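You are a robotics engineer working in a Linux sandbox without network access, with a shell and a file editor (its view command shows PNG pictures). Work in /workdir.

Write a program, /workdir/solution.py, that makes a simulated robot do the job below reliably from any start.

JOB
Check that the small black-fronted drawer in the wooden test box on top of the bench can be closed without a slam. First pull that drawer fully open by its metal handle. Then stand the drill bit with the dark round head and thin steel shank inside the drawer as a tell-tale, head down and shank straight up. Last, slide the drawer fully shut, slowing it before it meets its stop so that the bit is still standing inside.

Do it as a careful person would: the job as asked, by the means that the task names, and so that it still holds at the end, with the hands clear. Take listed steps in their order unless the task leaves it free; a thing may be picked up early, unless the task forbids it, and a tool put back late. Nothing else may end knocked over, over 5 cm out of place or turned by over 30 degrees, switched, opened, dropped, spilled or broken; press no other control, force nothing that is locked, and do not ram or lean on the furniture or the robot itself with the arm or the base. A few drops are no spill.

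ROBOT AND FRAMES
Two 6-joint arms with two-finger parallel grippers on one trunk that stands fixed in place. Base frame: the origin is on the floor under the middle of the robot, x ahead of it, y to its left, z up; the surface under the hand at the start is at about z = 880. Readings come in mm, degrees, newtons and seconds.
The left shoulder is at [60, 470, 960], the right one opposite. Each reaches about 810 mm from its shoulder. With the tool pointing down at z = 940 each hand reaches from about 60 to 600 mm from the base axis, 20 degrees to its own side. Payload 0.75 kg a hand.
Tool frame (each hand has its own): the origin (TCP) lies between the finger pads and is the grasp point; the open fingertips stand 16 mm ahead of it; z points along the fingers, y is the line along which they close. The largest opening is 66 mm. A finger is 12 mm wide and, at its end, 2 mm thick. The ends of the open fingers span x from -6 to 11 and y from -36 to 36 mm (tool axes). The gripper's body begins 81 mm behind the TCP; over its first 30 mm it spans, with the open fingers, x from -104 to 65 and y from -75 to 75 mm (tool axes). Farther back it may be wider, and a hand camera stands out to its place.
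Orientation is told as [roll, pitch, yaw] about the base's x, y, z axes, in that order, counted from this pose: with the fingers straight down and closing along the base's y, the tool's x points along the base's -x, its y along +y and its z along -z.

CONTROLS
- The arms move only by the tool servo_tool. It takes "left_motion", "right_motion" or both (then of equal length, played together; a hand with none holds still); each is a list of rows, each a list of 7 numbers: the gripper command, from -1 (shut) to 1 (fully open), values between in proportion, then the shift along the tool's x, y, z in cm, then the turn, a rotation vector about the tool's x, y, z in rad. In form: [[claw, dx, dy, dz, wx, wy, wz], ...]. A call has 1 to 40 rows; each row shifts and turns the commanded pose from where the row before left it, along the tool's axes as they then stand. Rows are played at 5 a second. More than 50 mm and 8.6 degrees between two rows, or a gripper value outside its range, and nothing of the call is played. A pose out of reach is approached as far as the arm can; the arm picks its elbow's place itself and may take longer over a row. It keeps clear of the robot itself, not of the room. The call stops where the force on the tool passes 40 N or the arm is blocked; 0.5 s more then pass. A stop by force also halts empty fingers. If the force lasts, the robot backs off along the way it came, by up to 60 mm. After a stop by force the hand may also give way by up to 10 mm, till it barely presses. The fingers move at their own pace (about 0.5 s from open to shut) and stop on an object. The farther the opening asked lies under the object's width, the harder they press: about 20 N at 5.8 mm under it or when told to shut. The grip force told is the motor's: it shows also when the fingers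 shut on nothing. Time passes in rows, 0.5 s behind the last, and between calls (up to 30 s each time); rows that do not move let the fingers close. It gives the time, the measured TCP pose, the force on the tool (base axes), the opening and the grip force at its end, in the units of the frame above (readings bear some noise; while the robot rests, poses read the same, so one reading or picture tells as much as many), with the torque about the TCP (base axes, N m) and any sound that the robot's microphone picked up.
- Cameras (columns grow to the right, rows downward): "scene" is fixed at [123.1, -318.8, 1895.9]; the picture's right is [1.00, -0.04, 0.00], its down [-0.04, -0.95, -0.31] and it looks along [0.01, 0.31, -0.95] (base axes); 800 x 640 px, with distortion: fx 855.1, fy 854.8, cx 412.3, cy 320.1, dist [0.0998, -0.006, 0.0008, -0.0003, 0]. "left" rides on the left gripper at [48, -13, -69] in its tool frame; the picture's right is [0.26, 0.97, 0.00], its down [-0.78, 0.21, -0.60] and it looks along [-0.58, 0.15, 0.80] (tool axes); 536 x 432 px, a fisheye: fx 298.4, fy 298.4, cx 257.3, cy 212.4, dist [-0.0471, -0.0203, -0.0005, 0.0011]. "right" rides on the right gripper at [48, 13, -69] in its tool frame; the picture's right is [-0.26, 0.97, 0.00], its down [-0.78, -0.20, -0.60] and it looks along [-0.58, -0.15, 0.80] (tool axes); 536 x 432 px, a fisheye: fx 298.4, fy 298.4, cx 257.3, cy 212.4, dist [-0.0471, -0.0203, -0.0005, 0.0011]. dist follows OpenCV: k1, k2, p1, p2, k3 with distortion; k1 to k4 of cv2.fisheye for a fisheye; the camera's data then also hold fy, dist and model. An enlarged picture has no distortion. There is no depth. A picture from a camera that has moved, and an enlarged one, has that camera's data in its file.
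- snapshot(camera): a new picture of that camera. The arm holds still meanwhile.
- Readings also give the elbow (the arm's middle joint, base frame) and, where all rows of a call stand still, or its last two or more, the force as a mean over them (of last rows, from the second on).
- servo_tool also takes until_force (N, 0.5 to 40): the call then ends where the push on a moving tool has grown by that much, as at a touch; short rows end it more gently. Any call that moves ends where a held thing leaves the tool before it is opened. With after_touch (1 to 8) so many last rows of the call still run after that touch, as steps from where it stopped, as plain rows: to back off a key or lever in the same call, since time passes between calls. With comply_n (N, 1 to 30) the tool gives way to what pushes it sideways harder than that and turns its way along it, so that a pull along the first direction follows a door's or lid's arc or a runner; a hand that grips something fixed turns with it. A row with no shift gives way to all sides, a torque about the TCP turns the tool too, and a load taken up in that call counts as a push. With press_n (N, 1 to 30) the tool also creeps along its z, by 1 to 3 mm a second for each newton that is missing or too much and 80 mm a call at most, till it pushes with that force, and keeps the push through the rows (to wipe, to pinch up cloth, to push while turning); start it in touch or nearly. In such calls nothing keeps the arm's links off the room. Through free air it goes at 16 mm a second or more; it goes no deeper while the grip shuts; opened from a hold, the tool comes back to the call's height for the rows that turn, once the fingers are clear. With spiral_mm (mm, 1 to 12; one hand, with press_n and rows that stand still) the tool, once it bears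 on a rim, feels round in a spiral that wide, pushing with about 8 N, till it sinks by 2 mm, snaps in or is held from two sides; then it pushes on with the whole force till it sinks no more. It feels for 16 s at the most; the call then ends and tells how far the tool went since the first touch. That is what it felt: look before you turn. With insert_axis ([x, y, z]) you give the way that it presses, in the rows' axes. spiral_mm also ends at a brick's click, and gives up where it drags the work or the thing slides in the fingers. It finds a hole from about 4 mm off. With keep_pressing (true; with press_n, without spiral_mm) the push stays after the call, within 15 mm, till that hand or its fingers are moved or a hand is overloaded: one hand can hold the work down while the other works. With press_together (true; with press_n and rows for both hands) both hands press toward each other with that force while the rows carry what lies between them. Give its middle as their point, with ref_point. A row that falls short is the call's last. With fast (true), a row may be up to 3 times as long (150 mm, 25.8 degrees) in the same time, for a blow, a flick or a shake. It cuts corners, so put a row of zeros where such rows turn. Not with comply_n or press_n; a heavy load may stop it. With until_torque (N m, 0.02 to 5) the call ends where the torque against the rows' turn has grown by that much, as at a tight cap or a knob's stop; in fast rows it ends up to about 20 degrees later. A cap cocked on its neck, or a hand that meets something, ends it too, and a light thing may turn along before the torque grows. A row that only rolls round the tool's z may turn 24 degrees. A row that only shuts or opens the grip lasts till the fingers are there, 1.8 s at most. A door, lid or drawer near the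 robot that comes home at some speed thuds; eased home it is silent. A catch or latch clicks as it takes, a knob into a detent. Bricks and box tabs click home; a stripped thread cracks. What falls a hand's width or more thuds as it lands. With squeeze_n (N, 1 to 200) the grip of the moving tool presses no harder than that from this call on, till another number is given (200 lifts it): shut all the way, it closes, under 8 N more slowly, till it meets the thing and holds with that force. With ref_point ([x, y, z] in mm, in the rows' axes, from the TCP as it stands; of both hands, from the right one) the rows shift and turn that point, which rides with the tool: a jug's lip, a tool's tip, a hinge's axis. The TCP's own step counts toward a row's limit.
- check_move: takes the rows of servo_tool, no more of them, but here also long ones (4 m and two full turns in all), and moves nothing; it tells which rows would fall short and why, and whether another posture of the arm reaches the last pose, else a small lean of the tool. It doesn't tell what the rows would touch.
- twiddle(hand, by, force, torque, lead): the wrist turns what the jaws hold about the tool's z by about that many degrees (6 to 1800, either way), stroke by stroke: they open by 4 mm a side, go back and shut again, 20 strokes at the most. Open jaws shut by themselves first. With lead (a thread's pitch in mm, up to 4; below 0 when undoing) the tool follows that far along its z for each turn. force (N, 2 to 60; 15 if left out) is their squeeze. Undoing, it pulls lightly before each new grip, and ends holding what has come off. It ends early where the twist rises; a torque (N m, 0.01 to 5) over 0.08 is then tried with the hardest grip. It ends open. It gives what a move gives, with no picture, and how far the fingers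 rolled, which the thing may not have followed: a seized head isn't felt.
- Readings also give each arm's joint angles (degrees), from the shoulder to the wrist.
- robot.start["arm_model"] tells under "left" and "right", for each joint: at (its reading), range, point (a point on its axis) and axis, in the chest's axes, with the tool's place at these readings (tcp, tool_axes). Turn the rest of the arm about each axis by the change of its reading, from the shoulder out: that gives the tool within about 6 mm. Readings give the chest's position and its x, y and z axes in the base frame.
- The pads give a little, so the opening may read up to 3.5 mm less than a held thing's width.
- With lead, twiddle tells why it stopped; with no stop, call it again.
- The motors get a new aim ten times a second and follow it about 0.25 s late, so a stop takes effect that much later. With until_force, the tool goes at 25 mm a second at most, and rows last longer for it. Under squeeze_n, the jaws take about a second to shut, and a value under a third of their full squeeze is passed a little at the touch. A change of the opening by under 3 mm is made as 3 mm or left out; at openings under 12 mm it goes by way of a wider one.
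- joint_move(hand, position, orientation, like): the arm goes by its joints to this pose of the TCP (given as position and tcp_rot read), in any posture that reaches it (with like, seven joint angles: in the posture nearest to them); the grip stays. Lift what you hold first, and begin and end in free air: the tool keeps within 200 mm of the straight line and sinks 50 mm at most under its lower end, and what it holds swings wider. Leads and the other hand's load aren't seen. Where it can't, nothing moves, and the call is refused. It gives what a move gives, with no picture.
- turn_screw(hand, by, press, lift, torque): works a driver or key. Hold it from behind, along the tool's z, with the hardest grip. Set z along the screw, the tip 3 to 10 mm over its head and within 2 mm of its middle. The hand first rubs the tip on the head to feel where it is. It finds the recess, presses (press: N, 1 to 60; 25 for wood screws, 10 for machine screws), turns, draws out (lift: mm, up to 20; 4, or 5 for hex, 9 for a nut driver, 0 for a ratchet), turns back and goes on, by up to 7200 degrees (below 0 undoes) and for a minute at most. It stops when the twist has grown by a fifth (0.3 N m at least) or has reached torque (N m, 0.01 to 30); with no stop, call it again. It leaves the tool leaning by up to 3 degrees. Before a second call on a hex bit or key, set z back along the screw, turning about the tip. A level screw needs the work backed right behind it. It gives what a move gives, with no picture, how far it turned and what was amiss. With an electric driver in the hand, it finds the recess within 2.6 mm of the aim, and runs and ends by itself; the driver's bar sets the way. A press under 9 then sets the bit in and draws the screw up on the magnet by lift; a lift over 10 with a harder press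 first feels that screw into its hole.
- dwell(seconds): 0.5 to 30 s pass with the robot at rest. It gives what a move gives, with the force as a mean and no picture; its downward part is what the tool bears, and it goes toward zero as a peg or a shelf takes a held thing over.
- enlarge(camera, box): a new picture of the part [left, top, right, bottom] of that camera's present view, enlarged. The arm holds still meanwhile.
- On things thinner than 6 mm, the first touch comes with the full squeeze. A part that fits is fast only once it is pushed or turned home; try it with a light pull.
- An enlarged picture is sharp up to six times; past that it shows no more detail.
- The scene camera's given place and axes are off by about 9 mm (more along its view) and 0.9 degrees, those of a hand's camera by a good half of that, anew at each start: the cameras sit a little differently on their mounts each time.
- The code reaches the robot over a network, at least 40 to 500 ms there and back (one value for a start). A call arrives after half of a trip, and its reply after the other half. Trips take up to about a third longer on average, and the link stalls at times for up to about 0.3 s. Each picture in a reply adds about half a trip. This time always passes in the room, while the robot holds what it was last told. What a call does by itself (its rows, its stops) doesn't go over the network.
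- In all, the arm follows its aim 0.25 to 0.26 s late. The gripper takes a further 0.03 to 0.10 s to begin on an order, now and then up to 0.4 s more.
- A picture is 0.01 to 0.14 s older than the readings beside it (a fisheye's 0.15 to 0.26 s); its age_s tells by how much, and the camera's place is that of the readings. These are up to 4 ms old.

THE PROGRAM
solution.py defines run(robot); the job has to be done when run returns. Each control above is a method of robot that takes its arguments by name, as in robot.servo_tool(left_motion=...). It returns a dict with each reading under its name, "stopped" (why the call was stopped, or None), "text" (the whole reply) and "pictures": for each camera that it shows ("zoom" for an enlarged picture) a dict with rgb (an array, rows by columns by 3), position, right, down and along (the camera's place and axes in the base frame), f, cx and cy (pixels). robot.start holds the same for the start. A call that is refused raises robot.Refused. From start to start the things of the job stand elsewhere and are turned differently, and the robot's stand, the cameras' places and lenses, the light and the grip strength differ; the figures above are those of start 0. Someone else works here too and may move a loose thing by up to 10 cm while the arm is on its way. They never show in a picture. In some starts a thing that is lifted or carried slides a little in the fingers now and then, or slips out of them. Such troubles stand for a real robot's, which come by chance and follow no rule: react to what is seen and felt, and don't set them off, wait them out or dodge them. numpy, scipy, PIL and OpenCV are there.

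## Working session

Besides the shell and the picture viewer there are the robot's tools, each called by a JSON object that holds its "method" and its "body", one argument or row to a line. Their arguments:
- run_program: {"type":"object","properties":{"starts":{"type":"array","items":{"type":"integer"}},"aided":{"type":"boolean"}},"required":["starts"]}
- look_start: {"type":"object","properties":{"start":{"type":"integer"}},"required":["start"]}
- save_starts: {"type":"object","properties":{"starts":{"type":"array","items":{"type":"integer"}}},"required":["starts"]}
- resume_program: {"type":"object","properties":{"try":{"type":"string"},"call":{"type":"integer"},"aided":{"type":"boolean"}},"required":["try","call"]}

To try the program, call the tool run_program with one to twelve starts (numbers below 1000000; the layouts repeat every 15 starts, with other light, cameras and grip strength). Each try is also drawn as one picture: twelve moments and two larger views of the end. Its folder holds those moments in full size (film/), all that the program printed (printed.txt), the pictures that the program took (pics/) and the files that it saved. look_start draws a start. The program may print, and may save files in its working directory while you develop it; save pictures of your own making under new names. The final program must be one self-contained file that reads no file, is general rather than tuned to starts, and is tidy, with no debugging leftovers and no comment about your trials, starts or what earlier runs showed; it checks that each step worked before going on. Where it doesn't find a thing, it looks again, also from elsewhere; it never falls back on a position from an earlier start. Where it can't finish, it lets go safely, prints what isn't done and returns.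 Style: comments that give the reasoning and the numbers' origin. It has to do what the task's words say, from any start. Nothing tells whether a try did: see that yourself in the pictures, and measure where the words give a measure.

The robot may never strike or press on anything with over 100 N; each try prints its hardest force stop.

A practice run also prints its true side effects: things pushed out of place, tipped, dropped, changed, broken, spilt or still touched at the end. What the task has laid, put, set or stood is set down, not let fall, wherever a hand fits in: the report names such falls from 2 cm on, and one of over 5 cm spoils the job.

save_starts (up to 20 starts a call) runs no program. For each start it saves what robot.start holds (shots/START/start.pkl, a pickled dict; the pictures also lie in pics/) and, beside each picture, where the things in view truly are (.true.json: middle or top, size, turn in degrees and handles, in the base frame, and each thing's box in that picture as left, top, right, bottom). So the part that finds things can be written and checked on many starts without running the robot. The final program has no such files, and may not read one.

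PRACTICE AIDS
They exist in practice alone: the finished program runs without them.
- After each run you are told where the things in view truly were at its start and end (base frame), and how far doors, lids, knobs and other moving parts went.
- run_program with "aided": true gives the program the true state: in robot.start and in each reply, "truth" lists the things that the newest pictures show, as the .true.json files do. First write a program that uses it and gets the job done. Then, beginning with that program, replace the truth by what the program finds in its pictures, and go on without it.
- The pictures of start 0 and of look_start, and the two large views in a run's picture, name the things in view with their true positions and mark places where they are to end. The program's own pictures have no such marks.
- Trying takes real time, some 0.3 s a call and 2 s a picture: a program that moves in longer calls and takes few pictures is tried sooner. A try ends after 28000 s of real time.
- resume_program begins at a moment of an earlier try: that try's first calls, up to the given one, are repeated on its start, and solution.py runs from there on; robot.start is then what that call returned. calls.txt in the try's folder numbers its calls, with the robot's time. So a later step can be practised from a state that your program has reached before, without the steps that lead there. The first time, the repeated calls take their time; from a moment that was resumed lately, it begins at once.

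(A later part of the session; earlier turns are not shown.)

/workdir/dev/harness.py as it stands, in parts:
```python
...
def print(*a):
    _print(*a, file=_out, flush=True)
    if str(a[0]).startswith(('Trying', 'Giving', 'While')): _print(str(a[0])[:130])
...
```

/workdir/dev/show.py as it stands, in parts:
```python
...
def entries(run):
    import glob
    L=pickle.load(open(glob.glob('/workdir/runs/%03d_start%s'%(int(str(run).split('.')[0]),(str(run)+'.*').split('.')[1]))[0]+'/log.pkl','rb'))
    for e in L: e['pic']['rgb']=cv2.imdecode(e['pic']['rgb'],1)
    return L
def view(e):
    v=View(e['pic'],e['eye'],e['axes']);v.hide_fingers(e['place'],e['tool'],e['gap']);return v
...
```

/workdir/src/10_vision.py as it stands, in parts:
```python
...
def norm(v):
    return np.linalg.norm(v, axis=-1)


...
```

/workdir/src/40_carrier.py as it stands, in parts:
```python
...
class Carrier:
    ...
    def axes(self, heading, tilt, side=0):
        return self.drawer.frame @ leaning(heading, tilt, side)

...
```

```bash
cd /workdir; cat src/40_carrier.py
```

```text
# ---------------------------------------------------------------------------- handling the bit
BIT_PINCH, BIT_GAP = np.array([2, 0, 7.0]), 32
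# The lower the shank is pinched, the further it can slide before it is lost. At 36 mm the fingertips
# are still 10 mm over the head; at 52 mm the hand has more room over the tray's walls.
PINCH_HEIGHTS = (36, 44, 52)
LYING_HEIGHT = 46                         # on a lying bit, a finger that leans over the head must still miss it
TILTS = np.arange(12, 51, 2.0)
MOST_ROLL = 120                           # of the wrist's 175 degrees either way; leaning the hand takes up the rest
MOST_ASKEW = 26                           # let go so far askew, the bit rocks onto its head: it tips from 33 degrees on
LOW, HIGH = 28 - HANDLE_Z, WALL_Z + 38    # the carried bit's foot clears what lies on the bench, and the tray's wall

# A way to hold the bit, whose foot is at a point of the drawer's frame, at a height on its shank.
Grip = namedtuple("Grip", "rating foot heading tilt height room side", defaults=(0,))
# Where a hand sets a fallen bit right: the spot to stand it on, the hand's heading and greatest tilt there, the spot
# where it has room to lie (pinched 10 mm over the ground), and how far the empty hand may back off before it rises.
Ground = namedtuple("Ground", "stand heading tilt lay back")
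# Beside the drawer's way and 43 mm from the bench's edge the hand can lie level, as its camera hangs before that edge.
BENCH = Ground(np.array([-85, -190, -HANDLE_Z]), 20, 98, np.array([-70, -215, 10 - HANDLE_Z]), 70)
# Along the tray's middle the hand fits between the walls, with its camera 20 mm over the floor.
TRAY = Ground(np.array([-10, 0, FLOOR_Z]), 0, 62, np.array([-65, 0, 10 + FLOOR_Z]), 10)


def cost_of(askew):
    """A bit set down up to 10 degrees askew hardly rocks; more is worth much room."""
    return 0.6 * abs(askew) + 10 * max(abs(askew) - 10, 0)


class Carrier:
    """An arm as it picks the bit up from its ground, carries it and sets it down."""

    def __init__(self, arm, drawer, ground):
        self.arm, self.drawer, self.ground = arm, drawer, ground
        self.mirror = -np.sign(arm.shoulder[1])         # headings and spots are written for the right arm
        self.points = hand_points(BIT_GAP, arm.told_mount[0])
        self.origin = None      # the shut drawer's handle; each arm's readings are off in their own way
        self.held = None        # the bit in the hand's axes, while it is held
        self.picked = None      # the grip with which it was picked up
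        self.pivot = None       # the point of the hand's at which its shank is pinched
        self.was_lying = False  # whether it lay when it was picked up
        self.letdowns = []      # where a closer look did not show the bit
        self.failed_spots = []  # where it could not be set down

    def to_base(self, points):
        return np.asarray(points, float) @ self.drawer.frame.T + self.origin

    def to_drawer(self, points):
        return (points - self.origin) @ self.drawer.frame

    def axes(self, heading, tilt, side=0):
        return self.drawer.frame @ leaning(heading, tilt, side)

    # ------------------------------------------------------------------------ seeing the bit from near
    def credit(self, bit):
        """Counts against a find that a closer look has failed to bear out."""
        return merit(bit) - 0.2 * sum(norm(bit.place - place) < 25 for place in self.letdowns)

    def see_bit(self, bit, radius):
        """Finds the bit again near where it was."""
        view = self.arm.look()
        spots = spots_near(view, bit.place, radius)
        if lies(bit):
            bits = [fit_lying(view, spot, heading_of(bit.axis) + np.array([-15, 0, 15])) for spot in spots]
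        else:
            bits = [fit_standing(view, spot, bit.axis) for spot in spots]
        best = best_near(bits, bit, radius)
        if likeness(best) > 0.85:
            return best
        if self.ground is TRAY and radius < 20:
            return bit          # on the last stretch the tray's wall may hide the head
        self.letdowns.append(bit.place)
        raise Trouble("the bit is not where it was seen")

    def see_from_two_sides(self, find):
        views = []
        for aside in (35, -35):
            heading = self.outward(self.to_drawer(find.place)) + aside
            self.hover(find._replace(axis=Z), Grip(0, None, heading, 25, PINCH_HEIGHTS[0], 0))
            views.append(self.arm.look())
        return how_it_rests(views, find)

    # ------------------------------------------------------------------------ choosing the grip
    def outward(self, points):
        """The heading from the shoulder to points of the drawer's frame."""
        return heading_of(points - self.to_drawer(self.arm.shoulder))

    def rate_poses(self, tcps, axes, out):
        """High for an arm that is far from everything, with the elbow bent. Also gives the room itself."""
        shoulder = self.to_drawer(self.arm.shoulder)
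        points = np.hstack([self.points @ np.swapaxes(axes, 1, 2) + tcps[:, None], forearm_points(tcps, axes, shoulder)])
        room = clearance(points, MACHINES + drawer_boxes(out), 8)
        strain = np.maximum(16 - reach_left(tcps, axes, shoulder), 0)
        return np.minimum.reduce([room, 6 + room / 3, 11 + room / 12]) - strain ** 2 / 60, room     # more counts ever less

    def upright_grips(self, feet, headings, height, out):
        """For each tilt the best grip of the upright bit among the feet and headings."""
        foot, heading = np.repeat(feet, len(headings), axis=0), self.mirror * np.tile(headings, len(feet))
        best = []
        for tilt in TILTS:
            axes = leaning(heading, tilt)
            rating, room = self.rate_poses(foot + height * Z - axes @ BIT_PINCH, axes, out)
            rating -= np.abs(heading - self.outward(foot)) / 40 + abs(tilt - 26) / 8
            i = np.argmax(rating)
            best.append(Grip(rating[i], foot[i], heading[i], tilt, height, room[i]))
        return best

    def places_in_tray(self, height):
        spots = grid(np.arange(-125, -49, 15), self.mirror * np.arange(-44, 17, 10), [FLOOR_Z])
        spots = np.array([spot for spot in spots if all(norm(spot - failed) > 20 for failed in self.failed_spots)])
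        return self.upright_grips(spots, np.arange(40, 91, 10.0), height, TRAVEL)

    def grip_for_standing(self, bit):
        """A low grip that leaves the hand much room both here and in the tray."""
        foot = np.append(self.to_drawer(bit.place)[:2], self.ground.stand[2])

        def rating(pair):
            low, high = sorted(grip.rating for grip in pair)
            return low + high / 2 - cost_of(pair[0].tilt - pair[1].tilt) - pair[0].height / 4

        pairs = []
        for height in PINCH_HEIGHTS:
            picks = self.upright_grips(foot[None], np.arange(-60, 91, 5.0), height, self.drawer.out)
            pairs += itertools.product(picks, self.places_in_tray(height))
        return max(pairs, key=rating)[0]

    def grip_for_lying(self, bit, detour=9):
        """A grip across the shank. Only one with the head on the camera's side, and not tilted too far toward it, lets
        the hand stand the bit up; any other means laying it down once more, and so is rated lower by detour.
        """
        head, axis = self.to_drawer(bit.place), bit.axis @ self.drawer.frame
        flip, tilt, side = grid([0, 180], np.arange(-15, 36, 5), np.arange(-20, 21, 10)).T
        roll = wrap(heading_of(axis) + flip - self.outward(head))
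        heading = self.outward(head) + roll
        axes = leaning(heading, tilt, side)
        tcps = head + (LYING_HEIGHT - FOOT) * axis - axes @ BIT_PINCH
        way_in = [self.rate_poses(tcps - back * axes[..., 2], axes, self.drawer.out) for back in (0, 55, 110)]
        rating, room = np.min(way_in, axis=0)
        askew = 90 + LYING_SLOPE + tilt - self.ground.tilt
        rating -= np.abs(side) / 5 + np.abs(tilt) / 10 + detour * ((flip > 0) | (askew > MOST_ASKEW - 4))
        rating[(np.abs(roll) > MOST_ROLL) | ((flip > 0) & (tilt < 0))] = -np.inf
        i = np.argmax(rating)
        return Grip(rating[i], head - FOOT * axis, heading[i], tilt[i], LYING_HEIGHT, room[i], side[i])

    def choose_grip(self, bit, doubt):
        grip = self.grip_for_lying(bit) if lies(bit) else self.grip_for_standing(bit)
        if grip.room < -doubt:
            self.letdowns.append(bit.place)
            raise Trouble("there is no room for the hand at the bit")
        return grip

    # ------------------------------------------------------------------------ picking the bit up
    def bit_pose(self, bit, grip, back):
        axes = self.axes(grip.heading, grip.tilt, grip.side)
        # Coming in a little from below keeps the head well inside the picture.
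        return bit.place + (grip.height - FOOT) * bit.axis - axes @ (BIT_PINCH + back * (Z - X / 8)), axes

    def hover(self, bit, grip):
        """Brings the hand before a bit that was seen from afar, as near as it has room."""
        places, axes = map(np.array, zip(*[self.bit_pose(bit, grip, back) for back in range(110, 220, 15)]))
        room = self.rate_poses(self.to_drawer(places), self.drawer.frame.T @ axes, self.drawer.out)[1]
        if room.max() < -8:
            self.letdowns.append(bit.place)
            raise Trouble("there is no room for the hand before the bit")
        i = np.argmax(np.minimum(room, 8))
        self.arm.go(places[i], axes[i])

    def pick(self, bit):
        arm = self.arm
        # A find from afar may be 40 mm off, one from near 14 mm.
        self.hover(bit, self.choose_grip(bit, 40))
        bit = self.see_bit(bit, 55)
        grip = self.choose_grip(bit, 14)
        # If someone moves the bit meanwhile, the hand must not follow it sideways with the fingers beside it.
        for back, radius in ((55, 24), (30 if lies(bit) else 22, 12)):
            arm.lower_to(*self.bit_pose(bit, grip, back), gap=BIT_GAP, speed=25 + back)
            bit = self.see_bit(bit, radius)
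        place, axes = self.bit_pose(bit, grip, 0)
        if lies(bit):       # the fingertips have to go right down to the ground
            arm.bring(place + 10 * Z, axes, speed=30)
            arm.feel(-Z, 25)
        else:
            arm.bring(place, axes, speed=30)
            bit = self.see_bit(bit, 9)._replace(axis=bit.axis)
            if norm(self.bit_pose(bit, grip, 0)[0] - arm.place) > 3.5:
                arm.bring(*self.bit_pose(bit, grip, 0), speed=20)
        self.held = Bit((bit.place - arm.place) @ arm.axes, bit.axis @ arm.axes)
        self.picked, self.pivot, self.was_lying = grip, None, lies(bit)
        arm.go(gap=0)
        self.check_bit()
        if not lies(bit):
            self.origin = self.origin + (self.foot()[2] - grip.foot[2]) * Z     # the best measure of heights so far
        arm.go(arm.aim + 40 * Z, speed=20)
        self.check_bit()

    def holds_bit(self):
        return self.arm.asked_gap == 0 and 4 < self.arm.gap < 13        # the 10 mm shank reads 6 to 9

    def check_bit(self):
        """Makes sure that the bit is in the fingers, and sees how it sits there now.

        The fingers hide much of the shank, but that runs from the head to where it is pinched.
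        """
        arm = self.arm
        view = arm.look()
        if not self.holds_bit():
            raise Trouble("the bit is not in the fingers")
        # It can only slide and turn in the plane between the pads.
        heads = self.held.place + grid(np.arange(-24, 33, 2), [0], np.arange(-24, 41, 2))
        spots = [arm.place + arm.axes @ self.held.place] + dark_spots(view, heads @ arm.axes.T + arm.place, 1)
        best = max((fit_head(view, spot, arm.axes @ self.held.axis) for spot in spots), key=likeness)
        head = (best.place - arm.place) @ arm.axes
        if best.head < 0.6 or abs(head[1]) > 8 or norm(head - self.held.place) > 55:
            # It is before something as dark, or behind the tray's wall.
            head = self.held.place
        if self.pivot is None:
            self.pivot = head + (self.picked.height - FOOT) * self.held.axis
        self.held = Bit(head, unit(self.pivot - head))

    def held_tilt(self):
        """The hand's tilt at which the held bit is upright."""
        return np.degrees(np.arctan2(-self.held.axis[0], -self.held.axis[2]))

    def held_height(self):
        """How far from its foot the bit is pinched now."""
        return norm(self.pivot - self.held.place) + FOOT

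    def foot(self):
        """Where the held bit's foot is, in the drawer's frame."""
        return self.to_drawer(self.arm.place + self.arm.axes @ (self.held.place - FOOT * self.held.axis))

    # ------------------------------------------------------------------------ carrying it and setting it down
    def carrying_pose(self, foot, grip):
        """The pose that puts the held bit's foot at a point; the hand leans more where the arm would not reach."""
        for tilt in grip.tilt + np.arange(25):
            axes = self.axes(grip.heading, tilt)
            place = self.to_base(foot) - axes @ (self.held.place - FOOT * self.held.axis)
            if reach_left(place, axes, self.arm.shoulder) > -4:
                break
        return place, axes

    def carry(self, foot, grip, speed, via=()):
        self.arm.go(*self.carrying_pose(foot, grip), speed=speed, via=[self.carrying_pose(point, grip) for point in via])
        self.check_bit()

    def let_go(self):
        self.arm.go(gap=BIT_GAP)
        self.rise()

    def set_down(self, spot, grip):
        """Lowers the bit till it is felt to stand, and lets go."""
        self.carry(spot + np.clip(self.foot()[2] - spot[2], 25, 40) * Z, grip, 40)
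        self.carry(spot + 12 * Z, grip, 30)
        touched = self.arm.feel(-Z, 42)
        self.check_bit()
        # The heights that the arm reads are mostly good to 5 mm, so a touch well higher up is the hand's, not
        # the bit's. If that happens at one spot after the other, it is the reading that is off.
        if not touched or self.foot()[2] - spot[2] > min(10 + 6 * len(self.failed_spots), 22):
            self.failed_spots.append(spot)
            raise Trouble("the bit did not come to stand")
        self.let_go()

    def set_right(self):
        """Stands the held bit on this hand's ground; where the grip does not allow that, lays it for a better one."""
        arm, grip, ground = self.arm, self.picked, self.ground
        # At this height the hand's body passes over the machines and the tray's walls.
        arm.go(self.to_base([*self.to_drawer(arm.aim)[:2], 30]), self.axes(grip.heading, max(grip.tilt, 0)), speed=60)
        arm.go(self.to_base([*ground.lay[:2], 30]), speed=80)
        self.check_bit()
        if 0 < self.held_tilt() < ground.tilt + MOST_ASKEW:
            arm.go(axes=self.axes(ground.heading, 20))
            self.set_down(ground.stand, grip._replace(heading=ground.heading, tilt=min(self.held_tilt() - 4, ground.tilt)))
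        else:
            tilt = min(grip.tilt, 15)
            arm.go(axes=self.axes(self.heading_for_laying(tilt), tilt))
            arm.lower_to(self.to_base(ground.lay + 30 * Z), arm.aim_axes)
            arm.feel(-Z, 45)
            self.let_go()

    def heading_for_laying(self, tilt):
        """The hand's heading that leaves most room both to lay the held bit down and to grip it anew."""
        spot = self.ground.lay
        headings = self.outward(spot) + np.arange(-MOST_ROLL, MOST_ROLL + 1, 15)
        axes = leaning(headings, tilt)
        now = self.rate_poses(spot - axes @ BIT_PINCH, axes, self.drawer.out)[0]
        pointings = heading_of(self.arm.axes @ self.held.axis) + headings - self.picked.heading
        later = [self.grip_for_lying(Bit(self.to_base(spot) - (LYING_HEIGHT - FOOT) * axis, axis), 99).rating
                 for axis in turn(np.outer(pointings, Z)) @ turn(LYING_SLOPE * Y) @ X]
        return headings[np.argmax(np.minimum(now, later))]

    def rise(self):
        """Takes the hand up from where it is, with the bit or without."""
        arm = self.arm
        if self.holds_bit():
            foot = self.foot()
            at_tray = foot[1] > -FRONT_Y and self.drawer.out > 50
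            arm.go(arm.aim + max((HIGH if at_tray else LOW + 10) - foot[2], 0) * Z, speed=50)
        elif self.to_drawer(arm.aim)[2] < 110:
            arm.withdraw(self.ground.back)
            arm.go(arm.aim + max(115 - self.to_drawer(arm.aim)[2], 0) * Z, speed=80)
```

```bash
cd /workdir; cat src/50_job.py; cat dev/build.sh; cat dev/harness.py 2>/dev/null | head -120; ls dev; cat dev/show.py; cat dev/sum.py
```

```text
# ---------------------------------------------------------------------------- the job
class Job:
    def __init__(self, robot):
        self.left, self.right = Arm(robot, "left"), Arm(robot, "right")
        self.drawer = Drawer(self.left)
        # Only the right arm reaches the bit on the bench, and only the left one comes at the tray from straight above.
        self.carrier, self.helper = Carrier(self.right, self.drawer, BENCH), Carrier(self.left, self.drawer, TRAY)
        self.left_waits = True  # by the handle, rather than over the tray
        self.may_lie = self.was_over_tray = False
        self.regrips = 0

    # ------------------------------------------------------------------------ getting ready
    def draw_hands_back(self):
        """Brings both hands before the bench's edge, where nothing stands in their way."""
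        self.right.fold_to([190, -250, 1090], leaning(0, 15))
        left = self.left
        if left.place[1] > 340:
            # A tall partition may stand between this hand and the box, from about 170 mm before the shoulder
            # on. Turned sideways the hand reaches only 75 mm ahead, so it passes close by the shoulder.
            left.go([115, max(left.place[1] - 130, 340), 1090], leaning(-90, 0))
            left.go([115, 250, 1090], speed=60)

    def take_bearings(self):
        """Shows the front to the right hand, in about the posture in which it will reach into the drawer."""
        carrier, drawer = self.carrier, self.drawer
        carrier.origin = drawer.handle
        self.left.go([170, 250, 1085])
        for place, heading in (([-110, -90, 70], 45), ([-140, -70, 80], 30)):
            self.right.go(carrier.to_base(place), carrier.axes(heading, 30))
            front = fit_front(self.right.look(), drawer.handle, drawer.frame, 35)
            if front:
                carrier.origin = self.right.true_up(front, drawer.frame)
                return
        raise Trouble("the right camera did not find the drawer")

    # ------------------------------------------------------------------------ the bit on the bench
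    def watch_bench(self, x=-150, y=-280, heading=0):
        self.right.go(self.carrier.to_base([x, y, 140]), self.carrier.axes(heading, 20), gap=OPEN_GAP)

    def find_on_bench(self):
        """Looks from one place after the other till a find is beyond doubt; else the best one counts."""
        carrier = self.carrier
        bench = carrier.to_base(grid(np.arange(-150, 150, 5), np.arange(-650, 50, 5), [FOOT - HANDLE_Z]))
        bits = []
        for lookout in ((-150, -280, 0), (-150, -480, 0), (-130, -230, 35), (-100, -380, -20)):
            self.watch_bench(*lookout)
            bits += bits_on(self.right.look(), bench, self.may_lie)
            best = max((bit for bit in bits if merit(bit) > 1), key=carrier.credit, default=None)
            if best and carrier.credit(best) > (1.15 if lies(best) else 1.25):
                break
        if not best:
            raise Trouble("the bit was not found")
        return best

    def has_slid(self):
        """Whether the bit had better be gripped anew before it is lifted high; but that is not done over and over."""
        carrier = self.carrier
        slid = carrier.held_height() > max(carrier.picked.height + 8, 50)
        return slid and carrier.foot()[1] < -WALL_Y and self.regrips < 3

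    def take_bit(self):
        """Ends with the bit held upright and firmly in the right hand."""
        carrier = self.carrier
        if carrier.holds_bit():
            carrier.check_bit()
        for _ in range(6):
            if not carrier.holds_bit():
                bit = self.find_on_bench()
                carrier.pick(carrier.see_from_two_sides(bit) if self.may_lie else bit)
            if carrier.was_lying:
                carrier.set_right()
            elif self.has_slid():
                self.regrips += 1
                still_there = norm(carrier.foot()[:2] - carrier.picked.foot[:2]) < 20
                grip = carrier.picked if still_there else carrier.picked._replace(foot=BENCH.stand, heading=30)
                carrier.set_down(grip.foot, grip._replace(tilt=carrier.held_tilt()))
            else:
                return
        raise Trouble("no good grip of the bit was had")

    def carry_beside(self, y, grip):
        """Carries the bit low over the free strip of the bench, to beside the drawer's way."""
        carrier = self.carrier
        foot = carrier.foot()
        if foot[0] > -40:
            carrier.carry([-60, foot[1], LOW], carrier.picked, 80)
        carrier.carry([-60, y, LOW], grip, 80)

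    def carry_into_tray(self):
        carrier = self.carrier
        self.take_bit()
        grip = max(carrier.places_in_tray(carrier.held_height()),
                   key=lambda grip: grip.rating - cost_of(grip.tilt - carrier.held_tilt()))
        over_wall = []
        if carrier.foot()[1] < -WALL_Y:
            self.carry_beside(-160, grip)
            if self.has_slid():
                raise Trouble("the bit slid in the fingers")
            # High over the bench a fall would do the most harm, so this stretch is short and has no halt.
            over_wall = [[-60, -150, HIGH], [-60, -70, HIGH]]
        self.was_over_tray = True
        carrier.carry(grip.foot + 45 * Z, grip, 130, via=over_wall)
        carrier.set_down(grip.foot, grip)

    # ------------------------------------------------------------------------ the bit in the tray
    def find_in_tray(self):
        """Takes the right hand out of the way, and looks down into the tray with the left one."""
        helper = self.helper
        self.carrier.rise()
        self.watch_bench()
        if self.left_waits:
            self.left_waits = False
            self.left.go(self.left.aim + 60 * Z)
        else:
            helper.rise()
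        floor = helper.to_base(grid(np.arange(-170, 50, 4), np.arange(-WALL_Y, WALL_Y, 4), [FLOOR_Z + FOOT]))
        views, bits = [], []
        for place, heading, tilt in (([-85, 55, 125], -90, 15), ([-130, 0, 115], -15, 5)):
            self.left.go(helper.to_base(place), helper.axes(heading, tilt), gap=OPEN_GAP)
            views.append(self.left.look())
            bits += [bit for bit in bits_on(views[-1], floor, self.may_lie) if merit(bit) > 0.95]
            if bits and not self.may_lie:
                return max(bits, key=merit)
            self.may_lie = True
        return how_it_rests(views, max(bits, key=merit)) if bits else None

    def stands_in_tray(self):
        bit = self.find_in_tray()
        return bit is not None and not lies(bit) and likeness(bit) > 0.95

    def wait_by_handle(self):
        """Takes the left hand back over the front."""
        if not self.left_waits:
            place, axes = self.drawer.handle_pose(95)
            self.left.go(place + 70 * Y + 60 * Z, axes)
            self.left.go(place + 70 * Y)
            self.left_waits = True

    def put_bit_in(self):
        carrier, helper = self.carrier, self.helper
        if self.was_over_tray and not carrier.holds_bit() and not helper.holds_bit():
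            fallen = self.find_in_tray()
            if fallen:      # even if it has landed on its head, it is taken up and set down properly
                self.watch_bench(y=-480)
                helper.pick(fallen)
        if helper.holds_bit():
            helper.set_right()
        else:
            self.wait_by_handle()
            self.carry_into_tray()
        if not self.stands_in_tray():
            raise Trouble("the bit is not seen standing in the drawer")

    def carriers_at_work(self):
        return [self.carrier] if self.left_waits else [self.carrier, self.helper]

    def after_trouble_with_bit(self):
        self.may_lie = True
        for carrier in self.carriers_at_work():
            carrier.rise()
            carrier.arm.go()        # a fresh reading tells whether it still holds the bit

    # ------------------------------------------------------------------------ the three steps
    def open_drawer(self):
        for step in (self.draw_hands_back, self.drawer.find, self.take_bearings):
            persist(step, lambda: None, 3)
        persist(self.clear_and_pull, self.drawer.let_go, 4)
        self.helper.origin = self.drawer.shut
        self.left.go(self.left.aim + 70 * Y)

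    def bit_beside_way(self, distance):
        """Whether the bit is seen on the bench within that distance of where the drawer's front will pass."""
        carrier = self.carrier
        return not carrier.holds_bit() and carrier.to_drawer(self.find_on_bench().place)[1] > -(FRONT_Y + distance)

    def hold_bit_aside(self):
        self.take_bit()
        self.carry_beside(-195, self.carrier.picked._replace(heading=55))

    def clear_and_pull(self):
        # The hand reaches 75 mm to either side; where the open drawer would crowd it, the bit is picked up first.
        if self.bit_beside_way(75 + 30):
            persist(self.hold_bit_aside, self.after_trouble_with_bit, 8)
        self.move_drawer(TRAVEL)

    def move_drawer(self, goal):
        self.wait_by_handle()
        self.drawer.grip()
        if goal and self.bit_beside_way(HEAD_RADIUS + 40):
            raise Trouble("the bit may be in the drawer's way")
        self.drawer.slide(goal)
        self.drawer.let_go()
        self.drawer.check_at(goal)

    def stand_bit(self):
        self.right.go()             # it may have held the bit all this while, so its opening is read anew
        try:
            persist(self.put_bit_in, self.after_trouble_with_bit, 10)
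        except Trouble:
            if not self.was_over_tray or self.carrier.holds_bit() or self.helper.holds_bit() or not self.stands_in_tray():
                raise
            print("The bit could not be gripped again, but it is seen standing in the drawer.")

    def shut_drawer(self):
        persist(lambda: self.move_drawer(0), self.drawer.let_go, 4)

    def put_bit_away(self):
        """Frees the hands of the bit, if the job has to be given up."""
        if self.carrier.origin is None:
            return
        for carrier in self.carriers_at_work():
            carrier.rise()
            if carrier.holds_bit():
                ground = carrier.ground
                grip = carrier.picked._replace(heading=ground.heading, tilt=np.clip(carrier.held_tilt(), 0, 45))
                carrier.carry([*ground.stand[:2], max(carrier.foot()[2], LOW)], grip, 60)
                carrier.carry(ground.stand + 25 * Z, grip, 40)
                carrier.arm.feel(-Z, 55)
                carrier.let_go()


def run(robot):
    job = Job(robot)
    steps = {"the drawer is not fully open": job.open_drawer,
             "the bit does not stand in the drawer": job.stand_bit,
             "the drawer is not shut on the bit": job.shut_drawer}
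    for number, step in enumerate(steps.values()):
        try:
            step()
        except (Trouble, robot.Refused) as trouble:
            print(f"Giving up: {trouble}. Not done: {'; '.join(list(steps)[number:])}.")
            for let_go in (job.drawer.let_go, job.put_bit_away):
                try:
                    let_go()
                except (Trouble, robot.Refused) as further:
                    print(f"While letting go: {further}.")
            return
    print("The drawer was opened fully and eased shut again with the bit standing in it.")
#!/bin/bash
cd /workdir
if [ "$1" = final ]; then cat src/*.py > solution.py; else cat src/*.py dev/harness.py > solution.py; [ -n "$1" ] && echo "DROP = $1" >> solution.py; fi
python3 -m py_compile solution.py && wc -l solution.py


# ======================= development harness
import pickle, sys, time
np.set_printoptions(suppress=True, precision=1, linewidth=200)
_run = run
LOG = []
_out = open('trace.txt', 'w'); _print = print
def print(*a):
    _print(*a, file=_out, flush=True)
    if str(a[0]).startswith(('Trying', 'Giving', 'While')): _print(str(a[0])[:130])
TRUTH = {}
def _who():
    f = sys._getframe(2); names = []
    while f and len(names) < 3:
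        if f.f_code.co_name not in ('call', 'go', '<listcomp>', 'look', '_look', 'run', '_run'): names.append(f.f_code.co_name)
        f = f.f_back
    return '<'.join(names[:2])
class _Robot:
    def __init__(self, robot):
        self._r = robot; self.start = robot.start; self.Refused = robot.Refused; self.n = 0
        self._t(robot.start)
    def _t(self, r):
        for t in r.get('truth') or []: TRUTH[t['name']] = t
    def __getattr__(self, k):
        def call(**kw):
            self.n += 1
            r = getattr(self._r, k)(**kw); self._t(r); self.last = r
            extra = [l for l in r['text'].split('\n') if 'sound' in l.lower() or 'hear' in l.lower() or 'short' in l.lower() or 'reach' in l.lower()]
            if extra or r.get('stopped'): print('   !!', self.n, r.get('stopped'), extra)
            return r
        return call
_go = Arm.go
def _go2(self, *a, **k):
    who = _who()
    try: _go(self, *a, **k)
    finally:
        r = self.robot.last; self.gf = r[self.name + "_grip_force"]
        print('%3d %s %-24s t%.0f p%s lag%s r%.1f F%s g%.1f f%.0f' % (self.robot.n, self.name[0].upper(), who, r['time_s'], self.place, self.aim - self.place,
              norm(turn_of(self.aim_axes @ self.axes.T)), np.round(r[self.name + '_contact_force']).astype(int), self.gap, self.gf))
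Arm.go = _go2
_look0 = Arm.look
def _look(self):
    v = _look0(self); r = self.robot.last; pic = dict(r['pictures'][self.name])
    pic['rgb'] = cv2.imencode('.png', pic['rgb'])[1]
    LOG.append(dict(n=self.robot.n, hand=self.name, who=_who(), pic=pic, eye=v.eye, axes=v.axes, place=self.place, tool=self.axes, gap=self.gap, truth=r.get('truth'), fits=[], share=self.mount_share))
    return v
Arm.look = _look
_ff = fit_front
def fit_front(*a, **k):
    f = _ff(*a, **k)
    if f and LOG:
        LOG[-1]['fits'].append(('front', f.place, f.axes, f.edges, f.hits, f.visible))
        H = np.array(TRUTH['test drawer']['handles'][0]) if 'test drawer' in TRUTH else 0
        pn = f.edges[:, 0] > FRONT_X - 1
        print('%3d   front err%s rot%s panel %d/%d handle %d/%d' % (LOG[-1]['n'], f.place - H, turn_of(f.axes), f.hits[pn].sum(), f.visible[pn].sum(), f.hits[~pn].sum(), f.visible[~pn].sum()), 'test drawer' in TRUTH and TRUTH['test drawer']['now'])
    else: print('      front none')
    return f
_tu = Arm.true_up
def _tu2(self, *a):
    p = _tu(self, *a); H = np.array(TRUTH['test drawer']['handles'][0]) if 'test drawer' in TRUTH else 0
    print('      trued %s err%s skew%s' % (self.name, p - H, turn_of(self.skew))); return p
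Arm.true_up = _tu2
def _logged(view, f):
    A = swing(Z, f.axis); E = bit_outline((view.eye - f.place) @ A)
    _, _, o, fd, vis = match(view, E, f.place, A, 4)
    t = TRUTH.get('26 mm cup bit')
    if likeness(f) > 0.85:
        LOG[-1]['fits'].append(('bit', f.place, A, E, (fd > 0) & (np.abs(o) < 2), vis))
        e = f.place + (34.5 - FOOT) * f.axis - (t['centre'] if t else 0)
        print('%3d   bit err%s ax%s head %.2f shank %.2f' % (LOG[-1]['n'], e, f.axis * 57.3, f.head, f.shank), t and (t['centre'], t['tilt']))
    return f
_fs, _fl = fit_standing, fit_lying
def fit_standing(view, *a): return _logged(view, _fs(view, *a))
def fit_lying(view, *a): return _logged(view, _fl(view, *a))
_cg, _cb, _sd, _fh = Carrier.choose_grip, Carrier.check_bit, Carrier.set_down, fit_head
def _cg2(self, *a):
    grip = _cg(self, *a); print("plan r%.1f %s h%d t%d H%d room%.1f s%d" % grip); return grip
Carrier.choose_grip = _cg2
SHARES = []
def fit_head(*a):
    b = _fh(*a); SHARES.append(b.head); return b
def _cb2(self):
    SHARES.clear(); _cb(self); t = TRUTH.get('26 mm cup bit') or dict(centre=0, tilt=-1)
    print("held", self.held.place, "%.1f H%.0f" % (self.held_tilt(), self.held_height()), "foot", self.foot(), "share %.2f" % max(SHARES), t['centre'], t['tilt'])
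Carrier.check_bit = _cb2
def _sd2(self, spot, grip):
    print("place r%.1f %s h%d t%d H%d room%.1f s%d" % grip, spot); _sd(self, spot, grip)
Carrier.set_down = _sd2
_ft = Arm.fold_to
def _ft2(self, *a):
    _ft(self, *a); print('fold', self.place, self.joints, self.robot.last['time_s'], self.robot.last['text'][:200].replace(chr(10), '|'))
Arm.fold_to = _ft2
# forced drops, to practise the recovery: DROP = (number of the carry, fraction of the way)
DROP = None
_carry = Carrier.carry
def _carry2(self, foot, grip, speed, via=()):
    self.carries = getattr(self, 'carries', 0) + 1
    if DROP and self.arm.name == 'right' and not hasattr(self, 'dropped') and (self.carries == DROP[0] or DROP[0] == 'tray' and foot[1] > -90 and not via and foot[2] < 30):
        self.dropped = 1
        r = self.arm; rng = np.random.default_rng(int(abs(r.place[0]) * 10))
        axes = self.axes(grip.heading, grip.tilt)
        place = self.to_base(foot) - axes @ (self.held.place - FOOT * self.held.axis)
        if via: r.go(*self.carrying_pose(via[1], grip), via=[self.carrying_pose(via[0], grip)])
        az = rng.uniform(0, 360)
        r.go(r.aim + DROP[1] * (place - r.aim) + DROP[2] * Z, turn(turn(az * Z) @ X * rng.uniform(*DROP[3])) @ axes)
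        r.go(gap=45); r.go(r.aim + 45 * Z); r.go(gap=0); raise Stopped('forced drop')
    return _carry(self, foot, grip, speed, via)
Carrier.carry = _carry2
def run(robot):
    try: _run(_Robot(robot))
    except Exception as e:
        import traceback; print(traceback.format_exc()); _print('EXC', repr(e)[:200])
    finally: pickle.dump(LOG, open('log.pkl', 'wb'))
ba.py
base.py
baseline_043.py
bench.pkl
bench.py
build.sh
c7.npy
core0.py
dr.py
exp.py
exp_pivot.py
exp_reach.py
exp_thud.py
fing.py
geo.py
harness.py
kind.pkl
kind.py
lags.py
mont.py
ov.py
p1.py
p2.py
p3.py
p4.py
patch.py
plan.py
plan2.py
plan3.py
resume.py
show.py
stop.py
sum.py
t6.py
t8.py
tb.py
tf.py
th.py
tl.py
tl2.py
import sys; sys.path.insert(0,'/workdir/dev')
from geo import *
exec(open('/workdir/src/10_vision.py').read())
def entries(run):
    import glob
    L=pickle.load(open(glob.glob('/workdir/runs/%03d_start%s'%(int(str(run).split('.')[0]),(str(run)+'.*').split('.')[1]))[0]+'/log.pkl','rb'))
    for e in L: e['pic']['rgb']=cv2.imdecode(e['pic']['rgb'],1)
    return L
def view(e):
    v=View(e['pic'],e['eye'],e['axes']);v.hide_fingers(e['place'],e['tool'],e['gap']);return v
def draw_e(e,s=1.5,crop=None,fits=None):
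    v=view(e);img=cv2.resize(bright(e['pic']['rgb'],.7),None,fx=s,fy=s,interpolation=cv2.INTER_CUBIC)
    for k,p,a,E,h,vis in (fits or e['fits']):
        u=v.pixel(E[:,:3]@a.T+p)
        for q,hh,vv in zip((u+.5)*s-.5,h,vis): cv2.circle(img,tuple(np.round(q).astype(int).tolist()),1,(0,255,0) if hh else (255,0,0) if vv else (0,0,255),-1)
    if crop: img=img[int(crop[1]*s):int(crop[3]*s),int(crop[0]*s):int(crop[2]*s)]
    return img
if __name__=='__main__':
    cols=int(sys.argv[1]);s=float(sys.argv[2]);crop=None;ims=[];lab=[]
    for a in sys.argv[3:]:
        if a[0]=='c': crop=[int(x) for x in a[1:].split(',')];continue
        run,ns=a.split(':');L={e['n']:e for e in entries(run)}
        for n in ns.split(','): ims.append(draw_e(L[int(n)],s,crop));lab.append(run+':'+n)
    mont(ims,cols,'/workdir/view/a.png',1,lab)
import sys,re,glob
for d in sorted(sum((glob.glob('runs/%s*'%a) for a in sys.argv[1:]),[])):
    try: L=open(d+'/trace.txt').read().split('\n')
    except: continue
    o=[];mf=0
    for l in L:
        if l.startswith('plan'): o.append('| '+' '.join(l.split('] ')[1].split()))
        elif l.startswith('held'):
            m=re.search(r'\] (\S+) H(\d+) foot \[\s*(\S+)\s+(\S+)\s+(\S+?)\s*\] share (\S+) (.*)',l)
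            o.append('%s/%s/%d%s'%(m[2],m[7].split()[-1],float(m[5]),'?' if float(m[6])<.75 else ''))
        elif l.startswith(('Try','Giv','Whi','Trace')): o.append('<'+l[:70]+'>')
        elif '!!' in l: o.append('<'+l.strip()[:110]+'>')
        m=re.search(r'F\[\s*(\S+)\s+(\S+)\s+(\S+?)\s*\]',l)
        if m: mf=max(mf,sum(float(x)**2 for x in m.groups())**.5)
    print(d[5:],'maxF%.0f'%mf,' '.join(o))
```

```bash
cd /workdir; python3 dev/sum.py 045; ls runs | tail -8; python3 dev/show.py 2 1.6 45.162:112,114; grep -n "^11[0-9]\|^10[5-9]" runs/045_start162/trace.txt | cut -c1-200 | head -70
```

```text
045_start161 maxF31 | h35 t30 H36 room29.7 s0 | h35 t30 H36 room47.9 s0 36/0/-76 36/1/-40 36/4/-34 36/3/25 <!! 58 None ['right hand out of reach, approached as far as the arm can: row 2 (row 2: the arm is stretched; sh> <Trying again: forced drop.> | h0 t26 H36 room38.8 s0 | h-5 t26 H36 room36.5 s0 36/0/-32 36/2/-12 36/2/-23 36/1/-4 36/1/-14 36/0/-29
045_start162 maxF30 | h0 t30 H36 room14.6 s0 | h0 t30 H36 room23.5 s0 36/0/-70 36/2/-40 73/3/-75 <Trying again: the bit slid in the fingers.> 73/2/-49 73/2/-47 73/1/-49 73/1/-71 | h60 t30 H36 room39.6 s0 | h65 t30 H36 room34.2 s0 36/1/-71 36/2/-46 37/2/-38 36/2/21 <Trying again: forced drop.> | h0 t12 H36 room9.2 s0 <Trying again: the bit is not where it was seen.> <Trying again: the bit was not found.> <Trying again: the bit was not found.> | h0 t12 H36 room8.6 s0 <Trying again: the bit is not where it was seen.> | h0 t12 H36 room9.4 s0 <Trying again: the bit is not where it was seen.> | h0 t12 H36 room9.2 s0 <Trying again: the bit is not where it was seen.> | h0 t12 H36 room9.0 s0 <Trying again: the bit is not where it was seen.> <Giving up: the bit was not found. Not done: the bit does not stand in >
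045_start163 maxF38 | h35 t28 H36 room78.7 s0 | h35 t28 H36 room75.6 s0 36/0/-74 36/2/-48 39/2/-51 39/2/-47 39/4/-36 39/4/20 <!! 58 None ['right hand out of reach, approached as far as the arm can: row 3 (row 3: the arm is stretched; sh> <!! 60 None ['right hand out of reach, approached as far as the arm can: row 1 (row 1: the arm is stretched; sh> <Trying again: forced drop.> <!! 62 None ['right hand out of reach, approached as far as the arm can: row 1 (row 1: the arm is stretched; sh> | h-61 t35 H46 room5.4 s0 | h-65 t30 H46 room6.3 s0 46/98/-9 46/100/15 46/100/9 <!! 109 None ['left hand out of reach, approached as far as the arm can: row 6 (row 6: the arm is stretched; sh> <!! 111 None ['left hand out of reach, approached as far as the arm can: row 2 (row 2: the arm is stretched; sh> <!! 112 None ['left hand out of reach, approached as far as the arm can: row 1 (row 1: the arm is stretched; sh> <!! 113 None ['left hand out of reach, approached as far as the arm can: row 1 (row 1: the arm is stretched; sh> <Trying again: the bit is not seen standing in the drawer.> | h53 t-15 H46 room5.1 s0 | h51 t-15 H46 room7.8 s-10 46/98/-8 46/97/9 46/82/28 46/20/9 46/19/0 46/19/-34? <Trying again: the bit did not come to stand.> 46/80/5 46/17/8? 46/17/0 46/16/-34? <Trying again: the bit did not come to stand.> 45/79/5 46/17/9 46/17/0 46/16/-33? <Trying again: the bit did not come to stand.> 45/79/5 46/17/8? 46/16/0 46/16/-33? <Trying again: the bit did not come to stand.> 45/79/4 46/17/8 46/17/0 47/16/-34? <Trying again: the bit did not come to stand.> 45/79/4 46/17/7 46/17/-1 47/16/-34? <Trying again: the bit did not come to stand.> 45/78/2 46/16/6? 46/15/-1 47/15/-34?
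045_start170 maxF33 | h0 t38 H44 room23.9 s0 | h0 t34 H36 room18.8 s0 36/0/-72 36/3/-54 36/1/-51 36/0/-49 36/1/-44 36/5/-35 36/7/17 <Trying again: forced drop.> | h30 t26 H36 room27.8 s0 | h60 t26 H36 room22.6 s0 <Trying again: something is in the left hand's way.> | h20 t26 H36 room19.8 s0 | h60 t26 H36 room22.7 s0 36/2/-29 36/1/3 36/3/-15 36/4/-4 36/3/-12 36/1/-28
043_start209
044_start161
044_start162
044_start163
045_start161
045_start162
045_start163
045_start170
135:105 R withdraw<rise            t183 p[ 255.3  136.3 1031.7] lag[-1.9 -1.3 20.4] r1.8 F[ 2  6 -4] g0.0 f25
136:106 R withdraw<rise            t185 p[ 262.4   91.8 1090.2] lag[-2.8 -4.1 13.1] r1.0 F[11 24  6] g0.0 f25
137:107 R rise<after_trouble_with_bit t186 p[ 262.4   91.6 1090.2] lag[-2.8 -3.9 13.1] r1.0 F[ 9 22  5] g0.0 f25
138:108 R after_trouble_with_bit<persist t187 p[ 262.4   91.4 1090.3] lag[-2.8 -3.7 13. ] r1.0 F[ 9 21  6] g0.0 f25
139:109 R watch_bench<find_in_tray t191 p[ 216.5 -108.5 1081.3] lag[-2.4 -2.6  4.4] r0.3 F[ 5 17  4] g66.0 f0
140:110 L find_in_tray<put_bit_in  t193 p[  87.   241.2 1072.4] lag[ 0.7 -0.4  6.2] r1.4 F[ 2 -1 -8] g43.6 f0
141:111 L find_in_tray<put_bit_in  t195 p[ 283.   228.6 1068.1] lag[ 2.6 -0.2  0.5] r0.5 F[-10   8  -9] g65.5 f0
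142:112   bit err[168.3  89.4  -7.7] ax[ 0.6 56.7 -8.2] head 0.88 shank 0.00 ([239.0, 209.0, 929.0], 98)
143:113 L find_in_tray<put_bit_in  t201 p[ 240.8  175.6 1058.8] lag[-0.2 -2.2 -0.2] r0.4 F[-6 12 -9] g65.5 f0
144:114   bit err[  9.3 -19.1 -26.9] ax[ 0.   0.  57.3] head 0.75 shank 0.70 ([239.0, 209.0, 929.0], 98)
145:114   bit err[  9.    6.8 -49. ] ax[ 6.1 56.2 -9.2] head 0.73 shank 0.61 ([239.0, 209.0, 929.0], 98)
146:114   bit err[-38.7 -78.5 -60.5] ax[12.4 11.1 54.8] head 0.61 shank 0.79 ([239.0, 209.0, 929.0], 98)
147:114   bit err[ 10.7 -18.9 -33.1] ax[ 0.   0.  57.3] head 0.78 shank 0.70 ([239.0, 209.0, 929.0], 98)
148:114   bit err[ 10.4 -18.8 -32.7] ax[ 0.   0.  57.3] head 0.75 shank 0.70 ([239.0, 209.0, 929.0], 98)
149:114   bit err[ 14.2  10.7 -70.4] ax[ 5.5 56.4 -8.3] head 0.72 shank 0.64 ([239.0, 209.0, 929.0], 98)
150:114   bit err[ 14.5  10.8 -72.1] ax[ 5.3 56.4 -8.6] head 0.75 shank 0.63 ([239.0, 209.0, 929.0], 98)
151:115 R watch_bench<put_bit_in   t210 p[ 215.6 -310.8 1086. ] lag[-1.5 -0.3 -0.3] r0.9 F[ 4 10  4] g66.0 f0
153:116 L hover<pick               t219 p[ 210.7  189.  1019.7] lag[-1.8  1.1  4. ] r0.8 F[  6 -13   5] g65.5 f0
155:118 R after_trouble_with_bit<persist t221 p[ 214.8 -312.4 1085. ] lag[-0.7  1.3  0.7] r0.7 F[3 7 1] g66.0 f0
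156:119 L withdraw<rise            t222 p[ 209.3  190.3 1020.4] lag[-0.4 -0.2  7.4] r0.9 F[ 3 -3 -7] g65.5 f0
```

View /workdir/view/a.png

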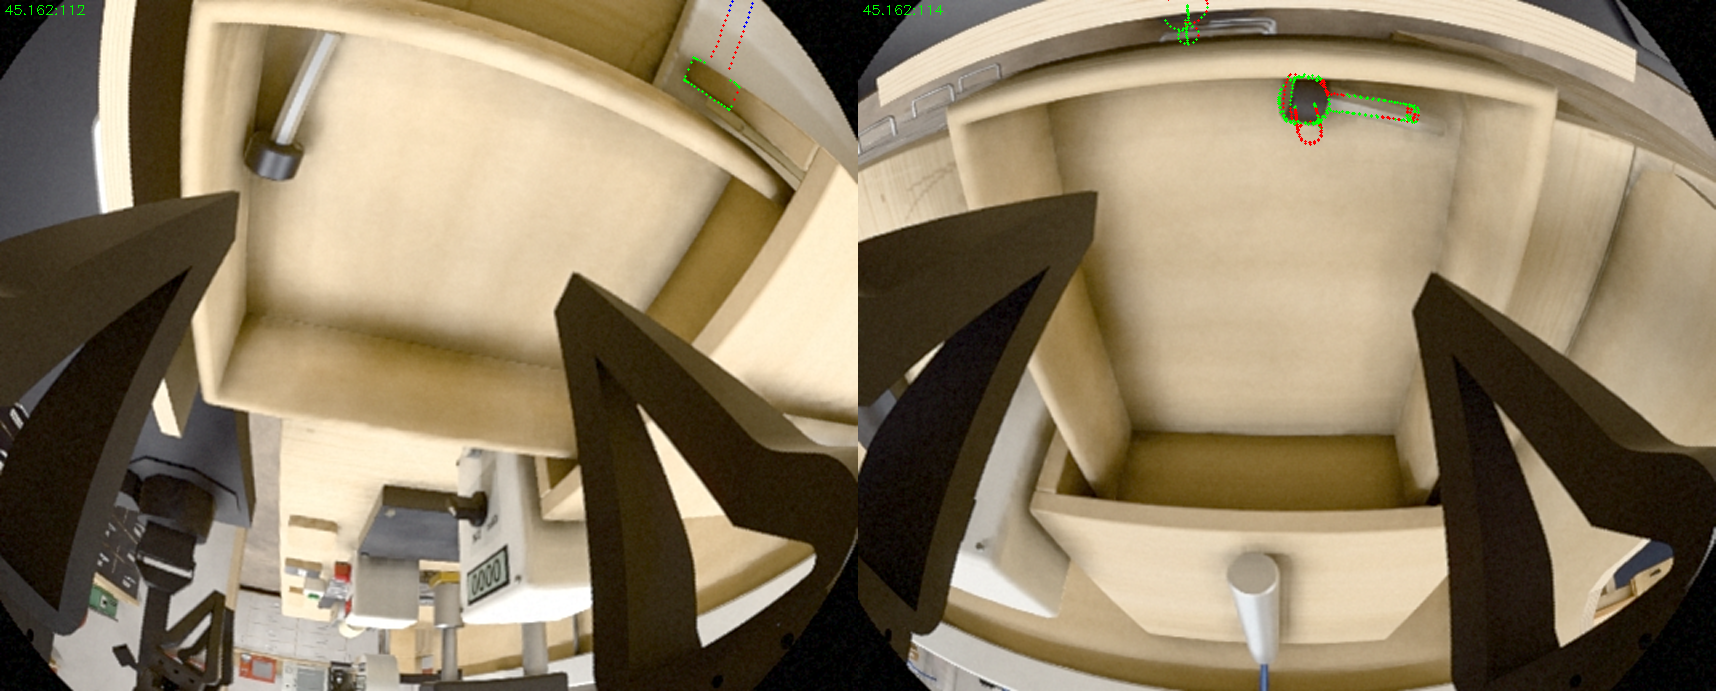

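```bash
cd /workdir; cat > dev/t9.py <<'E'
import sys; sys.path.insert(0,'/workdir/dev')
from show import *
L={e['n']:e for e in entries('45.162')}
e=L[112]; T={t['name']:t for t in e['truth']}
for t in T.values(): print(t)
def ray(v,px):
    # invert by search
    q=(np.array(px,float)-v.centre)/v.focal; r=norm(q); a=np.linspace(0,1.4,5000); s=a*a;k=v.dist
    rad=a*(1+s*(k[0]+s*(k[1]+s*(k[2]+s*k[3])))); th=np.interp(r,rad,a)
    return v.axes@np.array([*(q/r*np.sin(th)),np.cos(th)])
v1,v2=view(L[112]),view(L[114])
def at(v,px,z):
    d=ray(v,np.array(px)/1.6); return v.eye+d*(z-v.eye[2])/d[2]
def tri(p1,p2):
    d1,d2=ray(v1,np.array(p1)/1.6),ray(v2,np.array(p2)/1.6)
    t=np.linalg.lstsq(np.array([d1,-d2]).T,v2.eye-v1.eye,rcond=None)[0]
    return v1.eye+t[0]*d1,v2.eye+t[1]*d2
np.set_printoptions(precision=1,suppress=True)
print('head',tri((274,160),(1306-858,100)))
print('inner top front right corner',tri((219,388),(962-858,125)))
print('outer top front right corner',tri((205,402),(948-858,113)))
print('inner top front left',tri((207,25),(1540-858,112)))
print('outer top front left',tri((197,0),(1556-858,88)))
print('floor corner',at(v1,(246,313),919),at(v1,(262,40),919), at(v2,(1130-858,432),919), at(v2,(1395-858,436),919))
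print(v1.eye,v2.eye)
E
python3 dev/t9.py; grep -n "trued left" runs/045_start162/trace.txt | head -5
```

```text
{'name': 'test drawer', 'centre': [303.0, 160.0, 937.0], 'handles': [[148.0, 160.0, 948.0]], 'moves': 'slides', 'axis': [-1.0, 0.0, 0.0], 'now': 220.0, 'shut_open': [0.0, 220.0]}
{'name': '26 mm cup bit', 'centre': [239.0, 209.0, 929.0], 'size': [26.0, 26.0, 69.0], 'yaw': 179.0, 'tilt': 98, 'foot_top_z': [906.0, 952.0]}
{'name': 'test drawer tray', 'top': [319.0, 160.0, 919.0], 'size': [170.0, 180.0], 'yaw': -90.0}
{'name': 'runner tester switch', 'centre': [397.0, -40.0, 978.0], 'handles': [[391.0, -40.0, 978.0]], 'moves': 'turns', 'axis': [1.0, 0.0, 0.0], 'pivot': [409.0, -40.0, 978.0], 'now': -0.0, 'shut_open': [0.0, 90.0]}
{'name': 'runner tester zero button', 'centre': [403.0, -40.0, 920.0], 'handles': [[397.0, -40.0, 920.0]], 'moves': 'slides', 'axis': [1.0, 0.0, 0.0], 'now': -0.0, 'shut_open': [0.0, 5.0]}
{'name': 'branding press ram', 'centre': [469.0, -310.0, 1043.0], 'moves': 'slides', 'axis': [0.0, 0.0, -1.0], 'now': -0.0, 'shut_open': [0.0, 44.0]}
{'name': 'grooved carcass', 'centre': [370.0, 502.0, 927.0], 'size': [180.0, 140.0, 95.0], 'yaw': 180.0, 'tilt': 0, 'foot_top_z': [880.0, 975.0]}
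{'name': 'blank plaque', 'centre': [289.0, -407.0, 889.0], 'size': [100.0, 70.0, 18.0], 'yaw': -90.0, 'tilt': 0, 'foot_top_z': [880.0, 898.0]}
{'name': 'die heater switch', 'centre': [347.0, -465.0, 928.0], 'handles': [[341.0, -465.0, 928.0]], 'moves': 'turns', 'axis': [1.0, 0.0, 0.0], 'pivot': [359.0, -465.0, 928.0], 'now': -0.0, 'shut_open': [0.0, 90.0]}
{'name': 'dowels drawer', 'centre': [444.0, 94.0, 716.0], 'handles': [[226.0, 94.0, 740.0]], 'moves': 'slides', 'axis': [-1.0, 0.0, 0.0], 'now': 0.0, 'shut_open': [0.0, 336.0]}
{'name': 'branding press lever', 'centre': [473.0, -365.0, 1280.0], 'handles': [[448.0, -365.0, 1372.0]], 'moves': 'turns', 'axis': [0.0, -1.0, 0.0], 'pivot': [509.0, -350.0, 1145.0], 'now': -0.0, 'shut_open': [0.0, 80.0]}
head (array([234.9, 182.6, 962. ]), array([228.4, 186.9, 960.8]))
inner top front right corner (array([ 221.9,   80.4, 1008.7]), array([ 213.7,   85.5, 1003. ]))
outer top front right corner (array([ 217.6,   82. , 1018.8]), array([ 207. ,   88.2, 1012.1]))
inner top front left (array([218.5, 249.1, 997.3]), array([214.3, 252. , 998.3]))
outer top front left (array([211.4, 255.9, 991.3]), array([205.9, 259.7, 993.1]))
floor corner [210.   28.3 919. ] [211.3 219.3 919. ] [466.9  69.1 919. ] [466.5 263.  919. ]
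[ 273.8  285.7 1119.4] [ 192.   178.7 1119.7]
6:      trued left err[ 5.7 19.4 -1.3] skew[ 1.5 -4.7 -3. ]
15:      trued left err[-0.7 12.9 -5.4] skew[-2.7 -2.3 -1.3]
18:      trued left err[ 0.5 15.5 -5.4] skew[-1.8 -0.3 -1.6]
21:      trued left err[ 2.6 13.4 -4.4] skew[-2.7 -2.4 -0.1]
43:      trued left err[ 2.7 12.9 -3.9] skew[-2.2 -3.8 -2.6]
```

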